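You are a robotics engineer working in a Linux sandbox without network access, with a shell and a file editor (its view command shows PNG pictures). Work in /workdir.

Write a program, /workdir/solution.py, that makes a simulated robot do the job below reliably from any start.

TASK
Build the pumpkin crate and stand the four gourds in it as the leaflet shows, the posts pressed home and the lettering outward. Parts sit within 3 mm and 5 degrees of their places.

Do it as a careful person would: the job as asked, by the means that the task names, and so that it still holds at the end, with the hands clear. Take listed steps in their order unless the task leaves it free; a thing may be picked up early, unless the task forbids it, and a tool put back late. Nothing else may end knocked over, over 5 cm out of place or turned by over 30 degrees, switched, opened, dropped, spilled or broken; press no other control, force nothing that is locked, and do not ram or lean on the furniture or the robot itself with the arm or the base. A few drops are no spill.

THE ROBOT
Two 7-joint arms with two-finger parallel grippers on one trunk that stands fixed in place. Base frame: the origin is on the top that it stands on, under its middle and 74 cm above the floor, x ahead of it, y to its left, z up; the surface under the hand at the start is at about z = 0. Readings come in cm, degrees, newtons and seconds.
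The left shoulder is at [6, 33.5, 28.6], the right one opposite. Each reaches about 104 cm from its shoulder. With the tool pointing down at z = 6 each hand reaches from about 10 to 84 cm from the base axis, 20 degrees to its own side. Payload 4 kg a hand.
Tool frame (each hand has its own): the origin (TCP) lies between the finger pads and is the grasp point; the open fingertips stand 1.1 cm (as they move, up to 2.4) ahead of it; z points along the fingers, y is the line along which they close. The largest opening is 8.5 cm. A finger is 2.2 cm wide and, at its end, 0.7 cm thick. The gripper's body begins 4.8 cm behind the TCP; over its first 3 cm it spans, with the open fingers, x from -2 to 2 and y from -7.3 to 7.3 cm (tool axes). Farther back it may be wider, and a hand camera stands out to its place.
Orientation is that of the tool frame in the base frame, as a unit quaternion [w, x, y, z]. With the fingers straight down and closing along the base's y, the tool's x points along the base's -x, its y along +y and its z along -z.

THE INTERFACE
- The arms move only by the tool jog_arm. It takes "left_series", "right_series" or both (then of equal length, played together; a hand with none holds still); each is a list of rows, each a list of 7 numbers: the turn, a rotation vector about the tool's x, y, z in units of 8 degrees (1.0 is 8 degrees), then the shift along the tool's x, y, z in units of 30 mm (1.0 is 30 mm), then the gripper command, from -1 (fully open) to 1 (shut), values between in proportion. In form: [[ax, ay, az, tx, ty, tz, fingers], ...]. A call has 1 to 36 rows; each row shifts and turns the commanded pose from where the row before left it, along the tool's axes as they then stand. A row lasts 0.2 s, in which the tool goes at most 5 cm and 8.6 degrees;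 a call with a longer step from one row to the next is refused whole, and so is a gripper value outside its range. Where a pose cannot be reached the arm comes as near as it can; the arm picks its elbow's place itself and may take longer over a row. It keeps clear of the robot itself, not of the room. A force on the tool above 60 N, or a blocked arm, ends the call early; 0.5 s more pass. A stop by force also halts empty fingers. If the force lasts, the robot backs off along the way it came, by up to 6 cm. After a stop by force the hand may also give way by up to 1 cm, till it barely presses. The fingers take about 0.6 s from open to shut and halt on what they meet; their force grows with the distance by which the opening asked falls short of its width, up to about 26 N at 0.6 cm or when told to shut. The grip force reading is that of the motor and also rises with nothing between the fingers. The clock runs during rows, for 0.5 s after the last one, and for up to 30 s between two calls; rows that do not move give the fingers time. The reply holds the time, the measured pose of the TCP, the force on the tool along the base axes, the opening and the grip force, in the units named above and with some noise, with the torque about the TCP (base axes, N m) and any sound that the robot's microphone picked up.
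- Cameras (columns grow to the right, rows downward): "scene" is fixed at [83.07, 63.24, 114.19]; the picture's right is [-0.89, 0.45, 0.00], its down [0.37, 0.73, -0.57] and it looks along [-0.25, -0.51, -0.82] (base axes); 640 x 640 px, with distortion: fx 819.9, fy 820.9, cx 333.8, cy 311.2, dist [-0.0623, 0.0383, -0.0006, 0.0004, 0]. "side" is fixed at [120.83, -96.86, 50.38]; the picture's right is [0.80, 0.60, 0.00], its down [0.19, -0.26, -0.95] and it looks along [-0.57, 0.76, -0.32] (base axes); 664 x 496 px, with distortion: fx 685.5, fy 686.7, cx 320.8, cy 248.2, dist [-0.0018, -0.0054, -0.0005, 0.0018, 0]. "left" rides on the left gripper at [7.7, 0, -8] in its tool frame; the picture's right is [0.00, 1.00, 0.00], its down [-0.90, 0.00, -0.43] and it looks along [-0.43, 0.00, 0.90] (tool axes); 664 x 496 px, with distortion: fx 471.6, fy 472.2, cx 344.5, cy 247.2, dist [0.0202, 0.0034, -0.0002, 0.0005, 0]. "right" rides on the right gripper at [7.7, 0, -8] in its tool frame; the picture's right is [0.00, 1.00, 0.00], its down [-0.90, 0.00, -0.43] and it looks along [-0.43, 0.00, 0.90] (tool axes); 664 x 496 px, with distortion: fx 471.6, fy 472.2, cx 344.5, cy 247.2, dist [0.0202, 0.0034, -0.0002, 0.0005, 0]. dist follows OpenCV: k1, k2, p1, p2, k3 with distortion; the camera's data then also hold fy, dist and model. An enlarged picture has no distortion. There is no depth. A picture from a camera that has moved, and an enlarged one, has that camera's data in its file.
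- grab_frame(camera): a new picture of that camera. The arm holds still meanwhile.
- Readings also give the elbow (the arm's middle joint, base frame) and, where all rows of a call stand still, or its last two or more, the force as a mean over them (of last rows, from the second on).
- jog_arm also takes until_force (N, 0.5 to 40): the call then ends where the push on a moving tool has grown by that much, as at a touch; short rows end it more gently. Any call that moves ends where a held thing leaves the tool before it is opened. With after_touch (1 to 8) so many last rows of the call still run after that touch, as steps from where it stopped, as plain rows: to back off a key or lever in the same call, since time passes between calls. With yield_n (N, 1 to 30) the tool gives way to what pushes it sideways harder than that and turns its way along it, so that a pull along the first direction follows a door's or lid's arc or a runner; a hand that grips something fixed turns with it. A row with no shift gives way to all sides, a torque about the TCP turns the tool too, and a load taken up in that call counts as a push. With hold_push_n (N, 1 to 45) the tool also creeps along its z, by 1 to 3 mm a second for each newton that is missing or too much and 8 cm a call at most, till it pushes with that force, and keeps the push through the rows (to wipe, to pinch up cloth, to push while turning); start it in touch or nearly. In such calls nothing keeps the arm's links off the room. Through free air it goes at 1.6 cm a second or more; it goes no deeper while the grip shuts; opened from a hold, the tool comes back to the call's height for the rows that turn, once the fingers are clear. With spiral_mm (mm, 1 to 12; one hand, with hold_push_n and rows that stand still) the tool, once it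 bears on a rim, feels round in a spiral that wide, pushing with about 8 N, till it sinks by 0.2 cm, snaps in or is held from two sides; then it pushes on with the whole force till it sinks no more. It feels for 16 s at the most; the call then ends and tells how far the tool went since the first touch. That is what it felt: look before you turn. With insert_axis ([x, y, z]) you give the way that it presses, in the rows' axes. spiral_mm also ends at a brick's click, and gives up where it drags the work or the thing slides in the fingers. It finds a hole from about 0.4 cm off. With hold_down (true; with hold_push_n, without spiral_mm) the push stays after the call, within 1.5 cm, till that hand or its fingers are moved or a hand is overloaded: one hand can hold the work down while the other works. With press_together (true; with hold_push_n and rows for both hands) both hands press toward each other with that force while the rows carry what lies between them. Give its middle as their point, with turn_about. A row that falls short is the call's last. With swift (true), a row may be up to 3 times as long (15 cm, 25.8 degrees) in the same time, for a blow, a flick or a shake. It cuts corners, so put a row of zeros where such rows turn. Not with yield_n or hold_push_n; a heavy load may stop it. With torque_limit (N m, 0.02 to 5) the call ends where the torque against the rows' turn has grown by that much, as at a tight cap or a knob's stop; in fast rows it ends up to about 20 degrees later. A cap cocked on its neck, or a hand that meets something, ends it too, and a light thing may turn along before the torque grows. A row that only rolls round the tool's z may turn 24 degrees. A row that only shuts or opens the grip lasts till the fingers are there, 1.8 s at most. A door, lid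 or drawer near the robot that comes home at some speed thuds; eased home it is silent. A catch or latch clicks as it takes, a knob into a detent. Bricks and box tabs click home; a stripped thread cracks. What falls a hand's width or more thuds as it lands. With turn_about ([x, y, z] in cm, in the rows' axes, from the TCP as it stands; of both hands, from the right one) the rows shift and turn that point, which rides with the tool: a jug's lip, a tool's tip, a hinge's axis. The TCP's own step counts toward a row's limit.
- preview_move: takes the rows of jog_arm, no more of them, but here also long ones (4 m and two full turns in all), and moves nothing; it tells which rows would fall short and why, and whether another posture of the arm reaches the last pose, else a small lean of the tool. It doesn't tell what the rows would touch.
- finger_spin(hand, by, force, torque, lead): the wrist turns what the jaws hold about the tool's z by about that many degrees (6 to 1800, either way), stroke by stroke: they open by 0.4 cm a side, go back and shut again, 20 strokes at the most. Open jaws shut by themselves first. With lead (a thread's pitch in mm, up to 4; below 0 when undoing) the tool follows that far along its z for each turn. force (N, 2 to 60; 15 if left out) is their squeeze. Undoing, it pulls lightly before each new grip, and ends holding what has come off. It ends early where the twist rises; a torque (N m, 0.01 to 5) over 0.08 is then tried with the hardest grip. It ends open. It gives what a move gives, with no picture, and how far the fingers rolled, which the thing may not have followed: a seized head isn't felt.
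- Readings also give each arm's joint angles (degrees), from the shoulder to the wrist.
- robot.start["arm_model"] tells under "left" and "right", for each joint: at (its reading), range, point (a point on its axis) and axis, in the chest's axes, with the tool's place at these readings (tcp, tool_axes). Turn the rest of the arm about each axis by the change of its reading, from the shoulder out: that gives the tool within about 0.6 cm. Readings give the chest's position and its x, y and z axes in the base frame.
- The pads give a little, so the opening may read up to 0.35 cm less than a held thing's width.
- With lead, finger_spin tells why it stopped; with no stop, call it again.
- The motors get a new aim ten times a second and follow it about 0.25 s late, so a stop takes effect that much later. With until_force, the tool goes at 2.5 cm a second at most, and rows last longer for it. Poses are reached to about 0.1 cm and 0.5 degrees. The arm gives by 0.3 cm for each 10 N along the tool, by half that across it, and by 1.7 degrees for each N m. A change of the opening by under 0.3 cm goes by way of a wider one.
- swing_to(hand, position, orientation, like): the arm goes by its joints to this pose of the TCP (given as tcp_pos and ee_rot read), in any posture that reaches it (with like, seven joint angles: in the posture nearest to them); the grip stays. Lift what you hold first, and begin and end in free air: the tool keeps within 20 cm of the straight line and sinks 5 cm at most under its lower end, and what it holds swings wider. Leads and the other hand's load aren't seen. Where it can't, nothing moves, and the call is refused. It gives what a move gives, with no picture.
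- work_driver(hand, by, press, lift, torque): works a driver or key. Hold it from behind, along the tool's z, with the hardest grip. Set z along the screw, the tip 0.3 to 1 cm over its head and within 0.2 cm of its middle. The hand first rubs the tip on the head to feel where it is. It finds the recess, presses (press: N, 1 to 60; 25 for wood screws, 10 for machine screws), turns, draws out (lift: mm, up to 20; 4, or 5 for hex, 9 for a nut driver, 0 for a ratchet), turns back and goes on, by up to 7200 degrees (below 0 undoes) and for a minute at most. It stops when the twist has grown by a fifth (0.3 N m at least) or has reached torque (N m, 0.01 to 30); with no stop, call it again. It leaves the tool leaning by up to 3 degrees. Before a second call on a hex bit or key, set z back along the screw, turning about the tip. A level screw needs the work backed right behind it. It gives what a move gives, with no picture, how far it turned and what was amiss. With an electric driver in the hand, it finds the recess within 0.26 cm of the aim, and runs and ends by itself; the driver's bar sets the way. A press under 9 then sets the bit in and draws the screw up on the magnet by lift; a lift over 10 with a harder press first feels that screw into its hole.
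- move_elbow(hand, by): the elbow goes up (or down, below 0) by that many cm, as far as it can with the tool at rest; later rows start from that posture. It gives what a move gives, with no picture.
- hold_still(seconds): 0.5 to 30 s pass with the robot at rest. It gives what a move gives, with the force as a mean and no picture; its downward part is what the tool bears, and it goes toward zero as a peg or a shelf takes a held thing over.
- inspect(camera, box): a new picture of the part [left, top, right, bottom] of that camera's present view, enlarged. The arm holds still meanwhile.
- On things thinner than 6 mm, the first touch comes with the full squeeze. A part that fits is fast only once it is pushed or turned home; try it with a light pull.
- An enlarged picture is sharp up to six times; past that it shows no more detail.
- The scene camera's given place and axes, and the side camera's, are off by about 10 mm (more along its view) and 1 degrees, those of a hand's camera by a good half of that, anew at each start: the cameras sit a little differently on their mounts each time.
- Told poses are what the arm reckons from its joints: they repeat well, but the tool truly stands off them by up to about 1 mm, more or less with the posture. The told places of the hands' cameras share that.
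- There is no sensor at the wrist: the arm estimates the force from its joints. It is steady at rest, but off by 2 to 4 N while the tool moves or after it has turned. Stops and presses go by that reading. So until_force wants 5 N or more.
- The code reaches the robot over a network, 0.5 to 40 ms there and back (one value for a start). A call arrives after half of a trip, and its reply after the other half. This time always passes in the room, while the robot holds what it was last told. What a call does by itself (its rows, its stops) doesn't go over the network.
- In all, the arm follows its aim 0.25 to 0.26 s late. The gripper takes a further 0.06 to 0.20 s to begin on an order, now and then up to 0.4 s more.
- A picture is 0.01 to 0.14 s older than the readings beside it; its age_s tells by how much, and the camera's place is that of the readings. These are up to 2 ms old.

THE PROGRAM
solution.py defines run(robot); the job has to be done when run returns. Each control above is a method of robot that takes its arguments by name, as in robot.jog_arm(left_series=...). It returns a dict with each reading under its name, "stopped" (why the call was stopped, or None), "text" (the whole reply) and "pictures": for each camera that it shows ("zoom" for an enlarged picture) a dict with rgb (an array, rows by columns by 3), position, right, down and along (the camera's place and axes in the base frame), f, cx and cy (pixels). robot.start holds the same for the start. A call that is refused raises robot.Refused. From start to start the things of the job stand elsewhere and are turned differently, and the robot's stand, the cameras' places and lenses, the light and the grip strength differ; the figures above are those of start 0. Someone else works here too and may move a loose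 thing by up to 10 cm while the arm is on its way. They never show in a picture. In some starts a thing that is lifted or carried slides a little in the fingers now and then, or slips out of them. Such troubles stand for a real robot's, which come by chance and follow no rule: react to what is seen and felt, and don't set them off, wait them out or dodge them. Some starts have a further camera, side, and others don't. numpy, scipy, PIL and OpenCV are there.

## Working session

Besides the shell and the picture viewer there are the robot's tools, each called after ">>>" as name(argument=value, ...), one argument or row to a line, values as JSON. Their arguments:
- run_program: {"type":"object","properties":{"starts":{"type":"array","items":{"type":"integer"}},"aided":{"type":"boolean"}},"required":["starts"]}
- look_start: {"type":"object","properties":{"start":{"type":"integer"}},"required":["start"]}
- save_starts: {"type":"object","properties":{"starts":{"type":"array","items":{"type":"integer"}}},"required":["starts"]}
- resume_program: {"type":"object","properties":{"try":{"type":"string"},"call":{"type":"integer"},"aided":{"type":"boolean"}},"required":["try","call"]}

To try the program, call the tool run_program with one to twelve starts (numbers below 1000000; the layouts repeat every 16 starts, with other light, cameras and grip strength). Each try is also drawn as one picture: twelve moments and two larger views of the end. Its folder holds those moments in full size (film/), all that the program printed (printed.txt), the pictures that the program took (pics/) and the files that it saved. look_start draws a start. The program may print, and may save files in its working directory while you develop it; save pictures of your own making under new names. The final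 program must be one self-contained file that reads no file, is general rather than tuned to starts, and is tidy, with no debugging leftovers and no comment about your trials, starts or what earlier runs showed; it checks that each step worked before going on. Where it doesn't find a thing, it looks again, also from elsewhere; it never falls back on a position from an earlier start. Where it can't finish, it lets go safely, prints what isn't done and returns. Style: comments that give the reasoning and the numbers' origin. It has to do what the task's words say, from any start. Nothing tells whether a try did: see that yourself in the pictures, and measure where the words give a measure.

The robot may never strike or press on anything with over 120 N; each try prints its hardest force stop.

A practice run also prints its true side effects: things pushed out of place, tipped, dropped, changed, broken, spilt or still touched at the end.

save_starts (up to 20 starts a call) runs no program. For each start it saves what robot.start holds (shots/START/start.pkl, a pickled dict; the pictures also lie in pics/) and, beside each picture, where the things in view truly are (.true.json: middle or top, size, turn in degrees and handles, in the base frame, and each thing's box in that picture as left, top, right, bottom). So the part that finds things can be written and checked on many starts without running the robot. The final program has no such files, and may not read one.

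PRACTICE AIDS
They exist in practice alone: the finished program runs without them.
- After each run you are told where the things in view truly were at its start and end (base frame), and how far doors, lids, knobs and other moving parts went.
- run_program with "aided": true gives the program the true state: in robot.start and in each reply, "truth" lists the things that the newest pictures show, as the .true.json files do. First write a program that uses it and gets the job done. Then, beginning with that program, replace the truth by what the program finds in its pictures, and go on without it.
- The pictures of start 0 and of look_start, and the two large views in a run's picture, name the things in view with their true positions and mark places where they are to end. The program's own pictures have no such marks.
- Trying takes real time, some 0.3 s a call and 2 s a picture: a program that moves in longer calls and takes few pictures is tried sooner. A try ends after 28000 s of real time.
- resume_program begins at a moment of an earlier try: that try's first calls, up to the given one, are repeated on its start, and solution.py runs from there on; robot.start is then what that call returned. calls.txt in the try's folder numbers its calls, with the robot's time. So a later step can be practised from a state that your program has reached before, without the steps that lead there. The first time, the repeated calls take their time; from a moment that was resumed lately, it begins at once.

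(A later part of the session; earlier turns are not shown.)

```bash
cd /workdir && cat src/3_arm.py
```

```text
# ---------------------------------------------------------------- arms

# The hand camera in the tool's frame, as given; calibration finds the rest.
MOUNT = pose((7.69, 0, -8.055), pitch=-25.5) @ pose(yaw=90)
# From the arm model: shoulder to wrist with the elbow 2 cm short of fully bent and of
# straight, and wrist to TCP.
NEAREST, REACH, HAND_LENGTH = 27.0, 71.5, 31.0
# A swing may sink by 5 cm and the camera hang 10.5 cm under the TCP; gourds reach 10.1.
SWING_HEIGHT = 27.0


class Trouble(Exception):
    """A step didn't work; the message says what was seen or felt."""


def hand_pose(at, yaw=0.0, lean=0.0):
    """Fingers down, the camera toward heading yaw; lean tips the fingers that way."""
    return pose(at, yaw) @ pose(pitch=-lean) @ pose(roll=180)


def at_height(T, z):
    return shifted(T, (0, 0, z - T[2, 3]))


def backed(T, distance):
    """The tool's pose drawn back along its fingers."""
    return T @ pose((0, 0, -distance))


def aimed(T, point, target):
    """The tool's pose shifted so that this point of the camera's frame is at the target."""
    return shifted(T, target - apply(T @ MOUNT, point))


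class Arm:
    def __init__(self, robot, side):
        self.robot, self.side = robot, side
        self.sign = 1 if side == "left" else -1
        self.shoulder = apply(pose(robot.start["chest position"]), (6, 33.5 * self.sign, 0))
        self.fingers = -1.0
        self.fix = np.eye(4)
        self.read(robot.start)
        self.aim = self.T

    def read(self, reply):
        w, x, y, z = reply[self.side + "_ee_rot"]
        self.T = pose(reply[self.side + "_tcp_pos"])
        self.T[:3, :3] = Rotation.from_quat([x, y, z, w]).as_matrix()
        self.opening = reply[self.side + "_grip_width"]
        self.elbow = np.array(reply[self.side + "_elbow"], float)
        self.stopped, self.heard = reply.get("stopped"), reply.get("heard") or ""
        self.force = np.array(reply[self.side + "_contact_force"], float)  #D

    def angles(self, T):
        """T's heading, and its tilt from fingers-down as a rotation vector that turns with
        the heading. The wrist's range is a turn centred 35 degrees toward the other arm."""
        tilt = unit(np.cross(-UP, T[:3, 2])) * slant(-T[:3, 2])
        yaw = wrap(heading(twist(np.r_[0, 0, 0, -tilt]) @ T) + 35 * self.sign) - 35 * self.sign
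        return np.r_[yaw, apply(pose(yaw=-yaw), tilt)]

    def rows(self, goals, step, turn=8.0):
        """Rows along straight lines through the goals, turning the way the wrist is free to."""
        rows, last = [], self.aim
        for start, goal in zip((self.aim, *goals), goals):
            first, way = self.angles(start), goal[:3, 3] - start[:3, 3]
            change = self.angles(goal) - first
            if gap(start, goal)[1] < 20:
                change[0] = wrap(change[0])
            angle = abs(change[0]) + np.linalg.norm(change[1:])
            count = int(max(1, np.ceil(np.linalg.norm(way) / step - 1e-3), np.ceil(angle / turn)))
            for t in np.arange(1, count + 1) / count:
                yaw, *tilt = first + t * change
                T = pose(start[:3, 3] + t * way, yaw) @ twist(np.r_[0, 0, 0, tilt]) @ pose(roll=180)
                d = untwist(inv(last) @ T)
                rows.append([*(d[3:] / 8).tolist(), *(d[:3] / 3).tolist(), self.fingers])
                last = T
        return rows

    def still(self, count):
        return [[0.0] * 6 + [self.fingers]] * count

    def play(self, rows, goal, **options):
        """Rows add up from the commanded pose, which `aim` keeps track of."""
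        for first in range(0, len(rows), 36):
            self.read(self.robot.jog_arm(**{self.side + "_series": rows[first:first + 36]}, **options))
            if self.stopped:
                break
        self.aim = self.T if self.stopped else goal
        return not self.stopped

    def move(self, *goals, step=4.0, settle=3, **options):
        """Returns whether the move ran to its end."""
        return self.play(self.rows(goals, step) + self.still(settle), goals[-1], **options)

    def go(self, *goals, **options):
        """A move through free air that has to arrive."""
        for _ in range(2):
            if not self.move(*goals, **options):
                raise Trouble(f"the {self.side} arm was {self.stopped}")
            distance, angle = gap(self.T, goals[-1])
            if distance < 0.3 and angle < 1.0:
                return
            self.aim, goals = self.T, goals[-1:]
        if distance > 0.6 or angle > 2.0:
            raise Trouble(f"the {self.side} arm fell {distance:.1f} cm and {angle:.0f} degrees short")

    def wrist(self, T):
        """From the shoulder to the wrist, with the tool at T."""
        return apply(T, (0, 0, -HAND_LENGTH)) - self.shoulder

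    def in_range(self, T):
        return NEAREST < np.linalg.norm(self.wrist(T)) < REACH

    def reaches(self, *goals):
        """Whether all joints can follow, from the present posture."""
        return "in reach" in self.robot.preview_move(**{self.side + "_series": self.rows(goals, 5)})["text"]

    def ceiling(self, T):
        """The greatest height at which the arm still reaches this pose."""
        wrist = self.wrist(T)
        return T[2, 3] - wrist[2] + np.sqrt(max(REACH ** 2 - wrist[:2] @ wrist[:2], 0))

    def above(self, T, height):
        """T raised to that height, as far as the arm reaches."""
        return at_height(T, max(T[2, 3], min(height, self.ceiling(T))))

    def within_reach(self, T):
        """T, drawn level toward the shoulder as far as the arm's reach asks."""
        wrist = self.wrist(T)
        excess = np.linalg.norm(wrist[:2]) - np.sqrt(max(REACH ** 2 - wrist[2] ** 2, 0))
        return shifted(T, -max(excess, 0) * unit(wrist * (1, 1, 0)))

    def raise_elbow(self):
        """Turns of the hand swing the elbow sideways bit by bit, toward the room."""
        axis = unit(self.wrist(self.T))
        out = unit(np.cross(axis, np.cross(self.elbow - self.shoulder, axis)))
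        if out @ unit(UP - axis * axis[2]) < np.cos(np.radians(28)):
            self.read(self.robot.move_elbow(hand=self.side, by=30))

    def travel(self, goal, height, step=4.0):
        """Up to that height, across, and down to the goal."""
        up, over = self.above(self.aim, height), self.above(goal, height)
        yaws = self.angles(up)[0], self.angles(goal)[0]
        if abs(yaws[1] - yaws[0]) > 110:
            middle = pose((up[:3, 3] + over[:3, 3]) / 2, np.mean(yaws)) @ pose(roll=180)
            self.go(up, middle, step=step)
            self.raise_elbow()
            up = middle
        self.go(up, over, goal, step=step)
        self.raise_elbow()

    def swing(self, goal):
        """Go by the joints, for large changes of the hand's direction; the elbow ends up high.
        A level hand is the left one, pointing right. Returns whether a posture was found."""
        yaw = self.angles(goal)[0]
        if slant(-goal[:3, 2]) > 50:
            like = [-25, 50, -10, 110, -85, 80, wrap(90 - yaw)]
        else:
            like = [0, 15, 0, 90, 0, 70, wrap(-35 - self.sign * yaw)]
        x, y, z, w = Rotation.from_matrix(goal[:3, :3]).as_quat().tolist()
        try:
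            self.read(self.robot.swing_to(hand=self.side, position=goal[:3, 3].tolist(),
                                          orientation=[w, x, y, z], like=[float(a) for a in like]))
        except self.robot.Refused:
            return False
        self.aim = self.T
        print('    swing', self.side, goal[:3, 3], self.angles(goal), np.round(gap(self.T, goal), 2), self.robot.last[self.side + '_joint angles'], self.elbow, self.stopped)  #D
        if self.stopped:
            raise Trouble(f"the {self.side} arm was {self.stopped}")
        self.raise_elbow()
        return True

    def park(self):
        """Out of the other arm's way, beside its board, in the usual posture."""
        rest = hand_pose((42, 44 * self.sign, 33), 0, 10)
        if self.aim[2, 3] < SWING_HEIGHT - 5:
            self.go(self.above(self.aim, SWING_HEIGHT - 5))
        if not self.swing(rest):
            self.travel(rest, SWING_HEIGHT)

    def align(self, goal, points, tolerance):
        """Bring these points of the tool's frame to within tolerance, sideways, of
        where they are at the goal. The joints stick against steps under 0.7 mm
        or 0.4 degrees, so each correction goes by way of a detour."""
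        for attempt in range(10):
            miss = np.linalg.norm((apply(goal, points) - apply(self.T, points))[:, :2], axis=1).max()
            if miss < tolerance * (1 + 0.1 * attempt):
                break
            # Part of the miss is chance, which it would be wrong to correct in full.
            error = untwist(inv(self.T) @ goal) * (1.0 if attempt == 0 else 0.6)
            aim = self.aim @ twist(error)
            if not self.move(shifted(aim @ pose(yaw=2.5), (0, 0, 0.5)), aim):
                raise Trouble(f"the {self.side} arm was {self.stopped}")
        print('    align', attempt, round(miss, 3), untwist(inv(goal) @ self.T))  #D
        self.aim = goal  # from here on, steps count from where the tool is

    def grip(self, opening):
        self.fingers = float(np.clip(1 - opening / 4.25, -1, 1))
        self.play(self.still(1), self.aim)

    def look(self):
        """The picture's axes are finer than the orientation reading, and the TCP
        reading is what moves are measured by, so the view takes one of each."""
        view = View(self.robot.grab_frame(camera=self.side)["pictures"][self.side])
        view.tool = view.told @ inv(MOUNT)
        view.tool[:3, 3] = self.T[:3, 3]
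        view.told = view.tool @ MOUNT
        view.camera = view.told @ self.fix
        view.in_front = [(finger_shape(self.opening), view.tool)]
        return view
```

```bash
cd /workdir && cat src/4_bench.py
```

```text
# ---------------------------------------------------------------- what stands where


class Kind:
    """What the parts of one kind share. Heights count from the part's origin: it reaches
    from -below to top, and the TCP holds it at grasp. mark shows which way is up."""

    def __init__(self, name, shape, length, width, top, grasp, period, mark=None, below=0.0):
        self.name, self.shape, self.mark, self.period = name, shape, mark, period
        self.half, self.width, self.top, self.below, self.grasp = length / 2, width, top, below, grasp
        self.plate = width == THICKNESS
        self.opening = width + 1.9  # wide enough for what the cameras may be off by
        self.middle = np.array([0, 0, top / 2 if self.plate else POST_HEIGHT / 2])
        self.flip = about(self.middle, pose(roll=180))


# The fingertips reach up to 2.4 cm past the TCP. These grasps keep them clear of the
# slat under a lettered one, and the palm clear of a gourd's stem.
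POST = Kind("post", post_shape(), POST_WIDTH, POST_WIDTH, POST_HEIGHT, 6.0, 90,
            peg_shape(TENON_WIDTH, -TENON_LENGTH, 0), TENON_LENGTH)
PANEL = Kind("end panel", plate_shape(10.4, 6), 10.4, THICKNESS, 6, 4.4, 180, handle_shape())
SLAT = Kind("slat", plate_shape(18.4, 3), 18.4, THICKNESS, 3, 3.6, 180)
GOURD = Kind("gourd", GourdShape(), 4.7, 4.7, 8.3, 4.6, 0, peg_shape(0.55, 7.0, 8.2))


class Part:
    def __init__(self, kind, board, home, colour=None):
        self.kind, self.board, self.home, self.colour = kind, board, home, colour
        self.T = None        # where it was last known to be
        self.place = None    # its pose on the crate's floor, once it is in
        self.letters = 0     # on a lettered slat, the sign of y on the lettered face
        self.hand = None     # the arm that carries it
        self.span = None     # the width between that arm's pads
        self.held = None     # its pose in that tool's frame
        self.gripped = self.first_seen = None  # that pose on gripping: as known, as seen

    def __str__(self):
        return f"{self.colour or ''} {self.kind.name}".strip()


class Board:
    def __init__(self, arm, width, thickness):
        self.arm, self.width, self.thickness = arm, width, thickness
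        self.shape = board_shape(width, thickness)
        self.T = None


def turned(T, period, toward):
    """The same pose of a part with this symmetry, its heading nearest to `toward`."""
    turn = wrap(toward - heading(T))
    return T @ pose(yaw=period * round(turn / period) if period else turn)


def upright(T):
    return pose(T[:3, 3], heading(T))


class Bench:
    """Where everything is, and how the hand cameras find that out."""

    def __init__(self, robot):
        self.left, self.right = Arm(robot, "left"), Arm(robot, "right")
        self.floor = None
        self.boards = posts, slats = Board(self.left, 19, 1.8), Board(self.right, 21.5, 1.5)
        # The boards' holes and slots (1 cm deep). Plates are taken from the open side first.
        self.parts = [Part(POST, posts, pose((x, y, 0))) for x in (5.5, 12) for y in (-4.5, 4.5)]
        self.parts += [Part(PANEL, slats, pose((x, 0, -1), 90)) for x in (-7.5, -12.5)]
        self.parts += [Part(SLAT, slats, pose((x, 0, -1), 90)) for x in (12.5, 7.5, 2.5, -2.5)]

    def waiting(self, kind, colour=None):
        return [p for p in self.parts if p.kind is kind and p.colour == colour and p.place is None]

    def placed(self, kind=None):
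        return [p for p in self.parts if p.place is not None and kind in (None, p.kind)]

    def others(self, *but):
        """Shapes and poses of the parts and boards that stand about."""
        things = [(p.kind.shape, p.T) for p in self.parts if p not in but and p.hand is None]
        things += [(b.shape, b.T) for b in self.boards if b not in but]
        return [(shape, T) for shape, T in things if T is not None]

    def surroundings(self, part):
        return self.others(part) + [(floor_shape(()), self.floor), (leaflet_shape(), np.eye(4))]

    def look(self, arm):
        view = arm.look()
        view.in_front += [(p.kind.shape, view.tool @ p.held) for p in self.parts if p.hand is arm]
        return view

    def overviews(self, arm, *places):
        """Pictures straight down from these places of the TCP, as long as more are wanted."""
        for at in places:
            arm.travel(hand_pose(at, 0, 25), 22)
            yield self.look(arm)

    # ------------------------------------------------------------ the crate

    def crate_shape(self):
        posts = self.placed(POST)
        shape = floor_shape([s for s in SOCKETS if all(np.linalg.norm(p.place[:2, 3] - s) > 1 for p in posts)])
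        for post in posts:
            shape.add(POST.shape, post.place)
        return shape

    def set_floor(self, T):
        self.floor = T
        for part in self.placed():
            part.T = T @ part.place

    def fit_crate(self, views, span=0.5, but=None):
        """The crate stands loose, so its place is brought up to date before each use."""
        found = fit(views, self.crate_shape(), self.floor, [span, span, 0, 0, 0, 3 * span], [1, 1, 0, 0, 0, 3],
                    self.others(but, *self.placed(POST)))
        print('   crate', untwist(inv(self.floor) @ found.T)[[0, 1, 5]], round(found.share, 2), found.count, found.error[[0, 1, 5]])  #D
        if found.good(0.6, 40):
            self.set_floor(found.T)
        return found.good(0.6, 40)

    def find_crate(self, arm):
        shape = self.crate_shape()
        for view in self.overviews(arm, (48, 14 * arm.sign, 35), (42, 0, 35), (52, 0, 30)):
            T = search_flat(view, shape, FLOOR_TOP, (28, 64, -24, 24), np.arange(0, 180, 2))
            if self.floor is not None:
                T = turned(T, 180, heading(self.floor))
            walls = [(p.kind.shape, T @ p.place) for p in self.placed() if p.kind is not POST]
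            found = fit([view], shape, T, [0.4, 0.4, 0, 0, 0, 2], [1, 1, 1, 1, 1, 3], self.others(*self.placed()) + walls)
            print('   find crate', untwist(found.T), round(found.share, 2), found.count)  #D
            if found.good(0.6, 60):
                return self.set_floor(at_height(upright(found.T), FLOOR_TOP))
        raise Trouble("the crate's floor was not found")

    def calibrate(self, arm):
        """The camera's place on its mount, from five views of the bare floor at different
        heights and headings."""
        shape, free = floor_shape(SOCKETS), [1, 1, 1, 1, 1, 3]
        spots = ((-80, 20, 4, 0), (0, 14, 1, 0), (0, 22, 4, -6), (0, 22, 4, 6), (80, 20, 4, 0))
        for _ in range(3):
            self.find_crate(arm)
            x, y = self.floor[:2, 3]
            views, good = [], []
            for yaw, z, out, aside in spots[::-arm.sign]:
                arm.go(hand_pose(apply(pose((x, y, z), yaw), (out, aside, 0)), yaw))
                view = arm.look()
                yaws = heading(self.floor) + np.arange(-4, 5, 2)
                T = search_flat(view, shape, FLOOR_TOP, (x - 3, x + 3, y - 3, y + 3), yaws)
                found = fit([view], shape, T, [0.4, 0.4, 1.5, 0, 0, 0], free)
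                found = fit([view], shape, found.T, [0.3, 0.3, 0, 0, 0, 2], free)
                views.append(view)
                good += [(view, found.T)] * int(found.good(0.6))
            if len(good) < 4:
                continue
            fix, T, _ = calibrate(*zip(*good), shape)
            for view in views:
                view.camera = view.told @ fix
            fix, T, worst = calibrate(views, [refine([view], shape, T, free).T for view in views], shape)
            print('   cal', untwist(fix), untwist(T), round(worst, 2))  #D
            if worst < 1.0:
                arm.fix = fix
                return self.set_floor(T)
        raise Trouble(f"the {arm.side} hand's camera could not be calibrated")

    # ------------------------------------------------------------ the boards

    def board_views(self, board):
        sign = board.arm.sign
        return self.overviews(board.arm, (50, 29 * sign, 35), (44, 22 * sign, 38), (52, 36 * sign, 35))

    def find_board(self, board, but=None):
        """The rim gives the board's place roughly, as slots and the table's edge run beside
        its ends. The parts in it settle that, and which way round it lies."""
        on_it = [p for p in self.parts if p.board is board and p.place is None and p is not but]
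        shape = copy.deepcopy(board.shape)
        for part in on_it:
            if part.kind is not GOURD:
                shape.add(part.kind.shape, part.home)
        region = (32, 66, *sorted((10 * board.arm.sign, 50 * board.arm.sign)))
        for view in self.board_views(board):
            T = search_flat(view, board.shape, board.thickness, region, np.arange(-90, 90, 2))
            ways = [T, T @ pose(yaw=180)] if board.T is None else [turned(T, 180, heading(board.T))]
            found = best_of(fit([view], shape, way @ pose((x, 0, 0)), [1.2, 0.5, 0, 0, 0, 2], [2, 1, 0, 0, 0, 3])
                            for way in ways for x in (0, -2.2, 2.2))
            print('   board', untwist(found.T), round(found.share, 2), found.count)  #D
            if found.good(0.6, 80):
                for part in on_it:
                    part.T = found.T @ (inv(board.T) @ part.T if part.kind is GOURD else part.home)
                board.T = found.T
                return
        raise Trouble(f"the board on the {board.arm.side} was not found")

    def painted(self, views, part, T, colour):
        """Whether a plate at T has this colour, all along its upper edge and both faces."""
        points = apply(T, [(x, 0, z) for x in np.linspace(-0.8, 0.8, 15) * part.kind.half
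                           for z in part.kind.top * np.array([0.5, 0.9])])
        tints = [view.sample(view.project(points), view.tint(colour))[
            view.inside(view.project(points)) & ~view.hidden(points, self.others(part))] for view in views]
        return np.concatenate(tints + [[0]]).mean() > 0.4

    def gourds_in(self, view, colour):
        def outside_crate(points):
            return (np.abs(apply(inv(self.floor), points)[..., :2]) > (11.8, 7.8)).any(-1)

        return gourd_spots(view, colour, self.boards[0].thickness, outside_crate)

    def find_gourds(self, board):
        for view in self.board_views(board):
            spots = {colour: self.gourds_in(view, colour) for colour in ("orange", "green")}
            if all(len(found) == 2 for found in spots.values()):
                for colour, spot in ((c, s) for c in spots for s in sorted(spots[c], key=lambda s: -s[0])):
                    self.parts.append(Part(GOURD, board, None, colour))
                    self.parts[-1].T = pose(spot)
                return
        raise Trouble("two orange and two green gourds were not found")

    def find_teal_slats(self, board):
        slats = self.waiting(SLAT)
        for view in self.board_views(board):
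            teal = [slat for slat in slats if self.painted([view], slat, slat.T, "teal")]
            if len(teal) == 2:
                for slat in teal:
                    slat.colour = "teal"
                return
        raise Trouble("two plain and two lettered slats were not found")

    def survey(self):
        self.left.park()
        self.right.park()
        for board, find_colours in zip(self.boards, (self.find_gourds, self.find_teal_slats)):
            self.calibrate(board.arm)
            self.find_board(board)
            find_colours(board)
            board.arm.park()
        print([str(p) for p in self.parts])  #D

    # ------------------------------------------------------------ single parts

    def fit_part(self, part, views, T, span, sigma, shrink=2):
        """A gourd is fitted by its colour's outline, as its ribs would mislead, and upright."""
        if part.kind is GOURD:
            views = [view.silhouette(part.colour, shrink) for view in views]
            span, sigma = [*span[:3], 0, 0, 0], [*sigma[:3], 0, 0, 0]
        found = fit(views, part.kind.shape, T, span, sigma, self.others(part))
        print('   fit', part.kind.name, untwist(inv(T) @ found.T), round(found.share, 2), found.count)  #D
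        return found

    def follow_gourds(self, view, wanted):
        """Gourds stand loose, so each picture of them brings their places up to date."""
        for colour in ("orange", "green"):
            gourds, spots = self.waiting(GOURD, colour), dict(enumerate(self.gourds_in(view, colour)))
            while gourds and spots:
                distance, gourd, k = min(((np.linalg.norm((g.T[:3, 3] - spot)[:2]), g, k)
                                          for g in gourds for k, spot in spots.items()), key=lambda pair: pair[0])
                gourds.remove(gourd)
                spot = spots.pop(k)
                # One that is partly hidden seems up to 2 cm off; none is moved by over 10.
                if (1.0 if gourd is wanted else 2.2) < distance < 13:
                    print('   gourd moved', colour, gourd.T[:2, 3], spot)  #D
                    gourd.T = pose(spot, heading(gourd.T))

    def examine(self, arm, part):
        """Find a standing part exactly. A plate is seen from both sides, since from
        straight above its ends merge with those of its slot."""
        kind = part.kind
        if kind.plate:
            spots = [hand_pose(apply(part.T, (-3, aside, kind.top + 16)), heading(part.T), 25) for aside in (-8, 8)]
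        else:
            spots = [hand_pose(apply(part.T, (0, 0, kind.top + 6)), heading(part.T))]
        views = []
        for spot in spots:
            arm.travel(arm.within_reach(spot), 15)
            views.append(self.look(arm))
        if not kind.plate:
            self.follow_gourds(views[0], part)
        span = 1.2 if kind is GOURD else 0.6
        found = self.fit_part(part, views, part.T, [span, span, 0, 0, 0, 3], [1, 1, 0, 0, 0, 3])
        if not found.good(0.5, 20):
            raise Trouble(f"the {part} is not where it was")
        part.T = found.T
        return views

    def lettering(self, part, T, views):
        """+1 if the pale letters are on the +y face of the slat at T, else -1. Along them
        the red light varies by a factor of 2.5, along the bare paint by 1.2."""
        spread = {1: [], -1: []}
        for view in views:
            facing = unit(apply(inv(T), view.eye))[1]
            side = 1 if facing > 0 else -1
            points = apply(T, [(x, side * THICKNESS / 2, z) for x in np.arange(-7, 7, 0.1) for z in (1.4, 1.7, 2.0)])
            at = view.project(points)
            seen = view.inside(at) & ~view.hidden(points, self.others(part))
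            if abs(facing) > 0.15 and seen.sum() > 100:
                red = np.log(view.sample(at[seen])[:, 0] + 10)
                spread[side].append(np.percentile(red, 90) - np.percentile(red, 20))
        print('   lettering', {k: np.round(v, 2).tolist() for k, v in spread.items()})  #D
        return max(spread, key=lambda side: np.median(spread[side] or [0.5]))

    def watch(self, place):
        """The left hand looks on from one side, where it sees how a plate hangs in the
        right one. It comes from near the crate's long axis: the leaflet (x under 36) and
        the arm's reach rule out the rest."""
        arm, axis = self.left, heading(turned(self.floor, 180, 90))
        target = apply(self.floor, (place[0, 3], 0.5 * place[1, 3], 5.5))
        for lean, aside in ((-30, -40), (-30, -33), (-30, 38), (-22, -35), (-22, 30), (-22, -25), (-15, -20)):
            T = aimed(hand_pose((0, 0, 0), axis + aside, lean), (0, 0, 37), target)
            if 30 < np.linalg.norm(arm.wrist(T)) < REACH - 1 and T[0, 3] > 36 and abs(heading(T)) < 125:
                break
        print('   watch', lean, aside, T[:3, 3])  #D
        arm.travel(T, 17)

    def observe(self, part, T, drops, angles):
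        """The plate's pose as the left hand sees it against the crate. It is thought to be
        at T, but may have slid along its own plane and pivoted by these amounts."""
        shape, others = part.kind.shape, self.others(part)
        view = self.left.look()
        view.in_front.append((finger_shape(self.right.opening), self.right.T))
        crate = fit([view], self.crate_shape(), self.floor, [0.6, 0.6, 0, 0, 0, 2], [0.5, 0.5, 0.3, 0.5, 0.5, 2],
                    self.others(part, *self.placed(POST)) + [(shape, T)])
        print('   seen crate', untwist(inv(self.floor) @ crate.T), round(crate.share, 2), crate.count)  #D
        if not crate.good(0.5, 60):
            raise Trouble("the crate is not where it was")
        view.camera = self.floor @ inv(crate.T) @ view.camera
        # Between the posts its ends are hidden, but there it has no play either.
        play = 1.0 if part.place is None else 0.0
        sigma = [play, 0.03, 1, 0, 8, 0.1]
        found = best_of([refine([view], shape, T, sigma, others),
                         fit([view], shape, T, [0.3 * play, 0, 0.3, 0, 2, 0], sigma, others)])
        if not found.good(0.8, 40):
            starts = [T @ pose((0, 0, -drop)) @ about((0, 0, part.kind.top - 0.5), pose(pitch=angle))
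                      for drop in drops for angle in angles]
            found = best_of([found] + [fit([view], shape, start, [0.6 * play, 0, 0.8, 0, 3.5, 0], sigma, others)
                                       for start in starts])
        print('   seen', part.kind.name, untwist(inv(T) @ found.T), round(found.share, 2), found.count)  #D
        if not found.good(0.6, 35):
            raise Trouble(f"the {part} was not seen at the crate")
        return found.T

    # ------------------------------------------------------------ a lost part

    def views_around(self, arm, middle):
        """Five views of one spot, 15 degrees apart. It shows 4 cm above their middles,
        clear of the fingers."""
        target = (np.clip(middle[0], 42, 60), np.clip(middle[1], -40, 42), 2)
        views = []
        for lean, roll in ((19, 0), (5, 15), (32, 15), (32, -15), (5, -15)):
            T = aimed(pose(roll=roll) @ hand_pose((0, 0, 0), 0, lean), (0, -4, 38), target)
            arm.travel(arm.within_reach(T), 22)
            views.append(self.look(arm))
        return views

    def find_gourd(self, part, views, middle, relief):
        others, sigma = self.others(part), [2, 2, 2, 25, 25, 0]
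        starts = search_gourd(views, part.colour, middle, others, relief)
        views = [view.silhouette(part.colour, 1) for view in views]
        found = best_of([Fit(part.T)] + [fit(views, GOURD.shape, T, [0.8, 0.8, 0.8, 0, 0, 0], sigma, others) for T in starts])
        return refine(views, GOURD.shape, found.T, sigma, others)

    def find_wooden(self, part, views, likely, relief):
        kind, others = part.kind, self.others(part) + [(floor_shape(()), self.floor)]

        def tried(T, nudges=()):
            found = fit_fallen(views, kind.shape, T, others, nudges)
            clear = [relief.over(apply(found.T, outline.points)) > 0.2 for outline in found.outlines]
            if not clear or np.concatenate(clear).mean() < 0.6:
                return Fit(T)  # these are the edges of some other thing
            teal = kind is SLAT and self.painted(views, part, found.T, "teal")
            return found if teal == (part.colour == "teal") else Fit(T)

        if kind.plate:
            long_edges = [[(x, THICKNESS / 2, 0) for x in (-kind.half, kind.half)]]
            nudges = [about((0, 0, z), pose(roll=way * 36 / kind.top)) for z in (0, kind.top) for way in (1, -1)]
            nudges += [pose(by) for by in ((0.4, 0, 0), (-0.4, 0, 0), (0, 0, 1), (0, 0, -1))]
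        else:
            long_edges = [[(kind.half, y, z) for z in (0, kind.top)] for y in (kind.half, GROOVE_WIDTH / 2)]
            nudges = [pose((0, 0, z)) for z in (0.5, -0.5, 1.1, -1.1)]
        found = best_of(tried(T) for T in likely)
        if not found.good(0.8, 200):
            found = best_of([found] + [tried(T) for T in search_edges(views, kind.shape, long_edges, relief)])
        return tried(found.T, nudges) if found.count else found

    def right_way_up(self, part, T, views):
        """Of the two poses that the outline allows, the true one. A tenon, stem or hand hole
        tells. A fallen slat still reads about the way it did when it was carried."""
        kind = part.kind

        def evidence(T):
            if kind.mark is not None:
                sigma = [0.2, 0.2, 0.1, 1, 1, 1] if kind is GOURD else [0.02] * 3 + [0.1] * 3
                body = [] if kind.plate else [(kind.shape, T)]
                return refine(views, kind.mark, T, sigma, self.others(part) + body).share
            if part.letters:
                return 0.2 * self.lettering(part, T, views) * part.letters * (T[:3, 0] @ part.T[:3, 0])
            return 0

        print('   evidence', [(round(evidence(T), 2), round(T[2, 2], 2)) for T in (T, T @ kind.flip)])  #D
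        # What stands has hardly turned head over heels.
        T = max((T, T @ kind.flip), key=lambda T: evidence(T) + 0.25 * T[2, 2] ** 3)
        if part.letters:
            part.letters = self.lettering(part, T, views)
        return T

    def locate(self, part, place, spots):
        """Find the part, however it lies, looking at one of these spots after the other."""
        arm, kind = part.board.arm, part.kind
        arm.grip(8.5)
        spots, second_looks = list(spots), 2
        while spots:
            middle = spots.pop(0)
            views = self.views_around(arm, middle)
            self.fit_crate(views, 1.5, part)
            relief = Relief(self.surroundings(part), 0.3)
            if kind is GOURD:
                found, share, count = self.find_gourd(part, views, middle, relief), 0.4, 60
            else:
                likely = [part.T, part.board.T @ part.home, self.floor @ place]
                found, share, count = self.find_wooden(part, views, likely, relief), 0.7, 150
            centre = apply(found.T, kind.middle)
            print('   LOCATE', part, middle, 'at', centre, 'tilt', round(slant(found.T[:3, 2])), round(found.share, 2), found.count)  #D
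            # Off to one side, some of the views miss it.
            aside = np.linalg.norm((centre - middle)[:2]) > 8
            if aside and second_looks and found.good(0.7 * share, count / 2):
                spots.insert(0, centre)
                second_looks -= 1
            elif found.good(share, count):
                part.T = self.right_way_up(part, found.T, views)
                return
        raise Trouble(f"the {part} was not found")
```

```bash
cd /workdir && sed -n 1,330p src/5_job.py
```

```text
# ---------------------------------------------------------------- putting parts in


def fits_in(relief, points, tool):
    """Whether a hand, given by its points, can come to this pose along its fingers."""
    return all(relief.over(apply(backed(tool, back), points)).min() > 0 for back in (0, 2.5, 5, 7.5))


class Assembly(Bench):
    """The leaflet's steps, for parts that stand upright where they are expected."""

    def room(self, part):
        """A function that tells how wide a berth, up to 0.6 cm, the hand gives the things
        around the part, at a pose and with an opening; 0 if it would touch them."""
        reliefs = {margin: Relief(self.surroundings(part), margin) for margin in (0.6, 0.3, 0.1)}
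        points = functools.cache(hand_points)

        def berth(tool, opening):
            return next((margin for margin in reliefs if fits_in(reliefs[margin], points(opening), tool)), 0)

        return berth

    def roomiest(self, part, lean=0.0):
        """The part's pose, turned as far as its symmetry allows to where the fingers have
        most room for the usual grasp, and that room."""
        kind, berth = part.kind, self.room(part)
        turns = {POST: (0, -90, 90), GOURD: (0, -30, 30, -60, 60, -90, 90)}.get(kind, (0,))
        poses = [turned(part.T, kind.period, 0) @ pose(yaw=turn) for turn in turns]
        rooms = [berth(T @ hand_pose((0, 0, kind.grasp), 0, lean), kind.opening) for T in poses]
        print('   room', rooms)  #D
        return poses[np.argmax(rooms)], max(rooms)

    def close_on(self, arm, part, grasp, span):
        arm.grip(0)
        print('   grip', arm.opening, arm.force)  #D
        # The pads give by up to 0.35 cm.
        if abs(arm.opening - span) > 0.45:
            raise Trouble(f"the fingers closed to {arm.opening} cm on the {part}")
        # The pads centre the part between them and square it to themselves.
        d = untwist(inv(arm.T) @ part.T @ grasp)
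        print('   off', d)  #D
        part.held = part.gripped = twist([d[0], 0, d[2], 0, d[4], 0]) @ inv(grasp)
        part.hand, part.span = arm, arm.opening

    def pick(self, arm, part, lean=0.0):
        """The usual grasp, from above."""
        kind = part.kind
        grasp = hand_pose((0, 0, kind.grasp), 0, lean)
        tool = part.T @ grasp
        arm.travel(at_height(tool, max(14.5, tool[2, 3] + 7)), 15)
        arm.go(tool, step=0.5, until_force=12)
        sigma = [0 if kind.plate else 1, 1, 0, 0, 0, 1]
        found = self.fit_part(part, [self.look(arm)], part.T, [0, 0.2, 0, 0, 0, 0], sigma, 5)
        if not found.good(0.3, 10):
            raise Trouble(f"the {part} is not between the fingers")
        if kind is not GOURD:
            part.T = found.T
        self.close_on(arm, part, grasp, kind.width)
        if kind is POST:
            part.first_seen = self.in_hand(part, self.look(arm), part.held, 0.3).T

    def lift(self, arm, height):
        """Gently out of the hole or slot, then on."""
        arm.go(shifted(arm.aim, (0, 0, 2)), step=0.5)
        arm.go(arm.above(arm.aim, height), step=2)

    def in_hand(self, part, view, held, span):
        view = copy.copy(view)
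        view.in_front = view.in_front[:1]
        span = [0.4 * span, 0, span, 0, 3 * span, 0]
        found = self.fit_part(part, [view], view.tool @ held, span, [1, 0.1, 1, 0, 5, 1], 5)
        found.T = inv(view.tool) @ found.T
        return found

    def holds(self, part):
        """Empty fingers close on; a gourd that slides narrows or widens a little."""
        return part.hand is not None and part.hand.opening > 0.6 * part.span

    def check_held(self, part, view):
        """Is the part still in the fingers, and has a post slid in them? It is compared
        with the picture taken on gripping, so that errors of the model cancel."""
        if not self.holds(part):
            raise Trouble(f"the {part} slipped out of the fingers")
        if part.kind is not POST:
            return
        expected = part.held @ inv(part.gripped) @ part.first_seen
        found = self.in_hand(part, view, expected, 0.3)
        if not found.good(0.7, 15):
            found = best_of([found] + [self.in_hand(part, view, expected @ pose((0, 0, z)), 0.8)
                                       for z in (0.6, -0.6, -1.6)])
        if found.good(0.5, 15):
            d = untwist(inv(part.first_seen) @ found.T)
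            print('   slid', d)  #D
            slid = abs(d[0]) > 0.12 or abs(d[2]) > 0.2 or abs(d[4]) > 1.2  # else it's the camera's scatter
            part.held = part.gripped @ twist([d[0], 0, d[2], 0, d[4], 0]) if slid else part.gripped

    def tool_over(self, part, place, height):
        return self.floor @ pose((0, 0, height)) @ place @ inv(part.held)

    def bring(self, part, place, hover):
        """Carry the part to `hover` cm over its place, at 10 cm a second. It leaves its
        board by the side, so as to pass over few other parts."""
        arm, kind, board = part.hand, part.kind, part.board
        # 2 cm over the posts (8.6 cm) or the gourds' stems (10.1 cm), in case it slides.
        height = (10.7 if kind.plate else 12.3) + kind.below + kind.grasp
        self.lift(arm, height)
        now, then = (apply(inv(board.T), T[:3, 3])[1] for T in (arm.aim, self.floor @ place))
        edge = board.width / 2 + 3
        arm.go(shifted(arm.aim, (np.clip(then, min(now, -edge), max(now, edge)) - now) * board.T[:3, 1]), step=2)
        arm.travel(at_height(self.tool_over(part, place, 0), height), height, step=2)
        high = self.look(arm)
        self.check_held(part, high)
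        if not self.fit_crate([high]):
            self.find_crate(arm)
            high = self.look(arm)
        arm.travel(self.tool_over(part, place, hover), height, step=2)
        low = self.look(arm)
        self.check_held(part, low)
        if not self.fit_crate([high, low], 0.2):
            raise Trouble("the crate is not where it was")

    def lower(self, part, place, to, force, step=0.2):
        """Straight down till the part is `to` cm over its place or bears on something;
        returns the height that it has got to."""
        arm = part.hand
        arm.move(shifted(arm.aim, (0, 0, to - self.height(part, place))), step=step, settle=0, until_force=force)
        print('    lower', untwist(inv(self.floor @ place) @ arm.T @ part.held), arm.force, bool(arm.stopped), arm.heard)  #D
        return self.height(part, place)

    def height(self, part, place):
        return (inv(self.floor @ place) @ part.hand.T @ part.held)[2, 3]

    def let_go(self, part, place, opening):
        arm = part.hand
        arm.grip(opening)
        part.hand, part.place, part.T = None, place, self.floor @ place
        arm.go(at_height(arm.aim, 17.5), step=2)

    def press(self, arm, T, depth, force, lean=0.0):
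        """Press down at T with the shut fingertips, by that depth at most."""
        tips = backed(T @ hand_pose((0, 0, 0), 0, lean), finger_reach(0))
        arm.grip(0)
        arm.travel(shifted(tips, (0, 0, 1)), 17.5)
        arm.move(shifted(tips, (0, 0, -depth)), step=0.2, settle=0, until_force=force)
        print('    pressed', arm.T[2, 3] - tips[2, 3], arm.force, arm.heard)  #D
        arm.go(at_height(arm.aim, 17.5), step=2)

    # ------------------------------------------------------------ posts

    def lean_at(self, place):
        """At a far socket the hand leans, which brings the wrist nearer."""
        leans = (0, 10, 20, 30)
        tools = (self.floor @ place @ hand_pose((0, 0, POST.grasp), 0, lean) for lean in leans)
        return next((lean for lean, T in zip(leans, tools) if self.left.ceiling(T) > 20.5), leans[-1])

    def set_post(self, part, place):
        arm, lean = self.left, self.lean_at(place)
        print('POST', place[:2, 3], lean)  #D
        part.T = turned(part.T, 90, 0)
        arm.grip(POST.opening)
        self.examine(arm, part)
        part.T, _ = self.roomiest(part, lean)
        self.pick(arm, part, lean)
        self.bring(part, place, TENON_LENGTH + 1.8)
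        for _ in range(4):
            # The tenon's chamfer makes up for about 0.1 cm.
            arm.align(self.tool_over(part, place, TENON_LENGTH + 1.0), [apply(part.held, (0, 0, -TENON_LENGTH))], 0.06)
            # It snaps home at 3 to 6 N; over 12 N the post would slide in the fingers.
            self.lower(part, place, -0.8, 12)
            snapped = "snap" in arm.heard
            if not snapped:
                print('   NO SNAP')  #D
                self.check_held(part, self.look(arm))
            if snapped or self.height(part, place) < 0.7:
                self.let_go(part, place, POST.opening)
                return self.seat_post(part, snapped)
            arm.go(shifted(arm.aim, (0, 0, 2)), step=1)
            view = self.look(arm)
            self.check_held(part, view)
            self.fit_crate([view])
        raise Trouble("the post would not go into its socket")

    def seat_post(self, part, snapped=False):
        """Press the post home unless it was heard to snap in, and see that it stands there."""
        arm = self.left
        if not snapped:
            top = part.T @ pose((0, 0, POST_HEIGHT + TENON_LENGTH))
            self.press(arm, top, TENON_LENGTH + 1.2, 25, self.lean_at(part.place))
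            arm.grip(POST.opening)
        found = self.fit_part(part, [self.look(arm)], part.T, [0.3, 0.3, 1.0, 0, 0, 0], [1, 1, 1, 3, 3, 3])
        d = untwist(inv(part.T) @ found.T)
        if not found.good(0.5, 40) or max(np.linalg.norm(d[:2]), d[2]) > 0.3 or np.linalg.norm(d[3:]) > 4:
            raise Trouble("the post is not home")

    # ------------------------------------------------------------ walls

    def fetch_wall(self, part, place):
        arm = self.right
        print('WALL', part, place[:3, 3])  #D
        arm.grip(part.kind.opening)
        part.T, part.letters = turned(part.T, 180, -90), 0
        views = self.examine(arm, part)
        if part.colour:
            outward = -np.sign(inv(place)[1, 3])
            if self.lettering(part, part.T, views) != outward:
                part.T = part.T @ pose(yaw=180)
                if self.lettering(part, part.T, self.examine(arm, part)) != outward:
                    raise Trouble("the slat's lettering was not made out")
            part.letters = outward
        self.watch(place)
        self.pick(arm, part)

    def see_held(self, part, angles):
        """Where the plate in the right hand is. Edges behind it can put the picture off by
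        0.2 cm or 1.5 degrees, so a change that small is believed only in part."""
        T = self.observe(part, self.right.T @ part.held, (-0.3, 1.2), angles)
        d = untwist(inv(self.right.T @ part.held) @ T)
        slid = max(abs(d[0]), abs(d[2])) > 0.25 or abs(d[4]) > 2
        part.held = part.held @ twist(d * [1, 0, 1, 0, 1, 0] * (1.0 if slid else 0.4))
        print('   in hand', untwist(inv(part.gripped) @ part.held))  #D
        return T

    def thread(self, part, place):
        """Lengthwise a plate has only 0.05 cm of play in the grooves. So one end goes in
        first, 0.22 cm short of its groove's back and 0.9 cm lower than the other; it is
        pushed against that back, and then the other end follows. Returns whether both are in."""
        arm, half, top = self.right, part.kind.half, POST_HEIGHT - place[2, 3]

        def at(x, z, rise=0.0):
            plate = pose((x, 0, top + z)) @ about((-half, 0, 0), pose(pitch=-np.degrees(rise / half / 2)))
            return self.floor @ place @ plate @ inv(part.held)

        arm.go(at(0.22, 0.5, 0.9))
        self.fit_crate([self.look(arm)], 0.2)
        self.see_held(part, range(-12, 13, 6))
        arm.align(at(0.22, 0.5, 0.9), apply(part.held, [(half, 0, 0), (-half, 0, 0)]), 0.04)
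        arm.move(at(0.22, -0.5, 0.9), at(-0.08, -0.5, 0.9), step=0.15, settle=2)
        arm.move(at(-0.1, -0.5, 0.6), at(-0.1, -0.5, 0.3), at(-0.1, -0.5), step=0.2, settle=2)
        self.fit_crate([self.look(arm)], 0.3)
        T = self.see_held(part, (-6, 0, 6))
        ends = apply(inv(self.floor @ place) @ T, [(-half, 0, 0), (half, 0, 0)])[:, 2] - top
        print('    seen ends', ends, arm.force)  #D
        if ends.max() < -0.2:
            arm.move(at(0, ends.mean() - 0.4), step=0.2, settle=0, until_force=12)
            return True
        print('   BLOCKED')  #D
        # A plate that hangs askew wedges between the posts: level it, then draw it out.
        arm.move(at(0, ends.max()), at(0, 1.5), step=0.3)
        return False

    def set_wall(self, part, place):
        self.fetch_wall(part, place)
        self.bring(part, place, POST_HEIGHT - place[2, 3] + 3)
        for _ in range(4):
            self.see_held(part, range(-36, 37, 6))
            if self.thread(part, place):
                break
        else:
            raise Trouble(f"the {part} would not go into its grooves")
        height = self.lower(part, place, 0.8, 8, 0.5)
        if not self.right.stopped:
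            height = self.lower(part, place, -1.0, 8)
        self.let_go(part, place, part.kind.opening)
        self.seat_wall(part, height)

    def seat_wall(self, part, height=POST_HEIGHT):
        """See that a plate, let go at that height, is all the way down; else press its higher end."""
        kind = part.kind
        for _ in range(3):
            T = self.observe(part, part.T, -np.arange(0, max(height, 0) + 1, 1.2), (0,))
            ends = apply(inv(part.T) @ T, [(-kind.half, 0, 0), (kind.half, 0, 0)])[:, 2]
            print('    seated', ends)  #D
            if ends.max() < 0.22:
                return
            spot = pose((0.4 * kind.half * np.sign(ends[1] - ends[0]), 0, kind.top + ends.max()))
            self.press(self.right, part.T @ spot, ends.max() + 0.8, 14)
        raise Trouble(f"the {part} is stuck {ends.max():.1f} cm over its place")

    # ------------------------------------------------------------ gourds

    def set_gourd(self, part, place):
        arm = self.left
        print('GOURD', part, place[:2, 3])  #D
        part.T = turned(part.T, 0, 0)
        arm.grip(GOURD.opening)
        self.examine(arm, part)
        part.T, _ = self.roomiest(part)
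        self.pick(arm, part)
        self.bring(part, place, 9.5)
        arm.align(self.tool_over(part, place, 8.5), [part.held[:3, 3]], 0.06)
        self.lower(part, place, 2.0, 8, 0.5)
        self.lower(part, place, -1.5, 6, 0.15)
        # The crate's wall is 2.8 cm from the seat, so the fingers open only a little.
        self.let_go(part, place, part.span + 0.9)
        if not self.gourd_seated(part, [self.look(arm)]):
            raise Trouble(f"the {part} does not stand in its seat")

    def gourd_seated(self, part, views):
        found = self.fit_part(part, views, part.T, [0.4, 0.4, 0, 0, 0, 0], [1, 1, 0, 0, 0, 0])
        return found.good(0.35, 15) and gap(found.T, part.T)[0] < 0.3


# ---------------------------------------------------------------- when a step fails


def grasps(kind):
    """Ways to hold a part that lies anyhow: the tool's pose in the part's frame, the width
    between the pads, and a cost for how far the way is from the usual, firm one."""
    if not kind.plate:
        leans = [lean * way for lean in (0, 20, 40, 55, 70, 85, 100) for way in (1, -1)][1:]
        lows = (0, 2) if kind is POST else (0,)
        for yaw, lean, low, back in itertools.product(range(0, 360, kind.period or 30), leans, lows, (0, 0.7, 1.4)):
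            # From the side it is held nearer its middle, where its weight doesn't twist it.
            z = kind.grasp * (1 - 0.25 * abs(np.sin(np.radians(lean)))) - low
            yield backed(hand_pose((0, 0, z), yaw, lean), back), kind.width, (lean / 60) ** 2 + (low + back) / 3
        return
    for x, yaw in itertools.product((0, 2, -2, 3.8, -3.8, 6, -6, 7.8, -7.8), (0, 180)):
        if abs(x) > kind.half - 1.2:
            continue
        for lean in (0, 15, -15, 30, -30):
            grasp, cost = hand_pose((x, 0, kind.grasp), yaw, lean), abs(x) / 4 + (lean / 45) ** 2
            yield grasp, THICKNESS, cost
            yield kind.flip @ grasp, THICKNESS, cost + 2
        # One that lies flat offers only its long edges; the tips go this far past its middle.
        for face, depth in itertools.product((90, -90), (0.9, 0.22, 0.08)):
            tips = hand_pose((0, 0, finger_reach(kind.top) - depth), yaw)
            yield pose((x, 0, kind.top / 2), roll=face) @ tips, kind.top, abs(x) / 4 + 2 - np.sqrt(depth)
```

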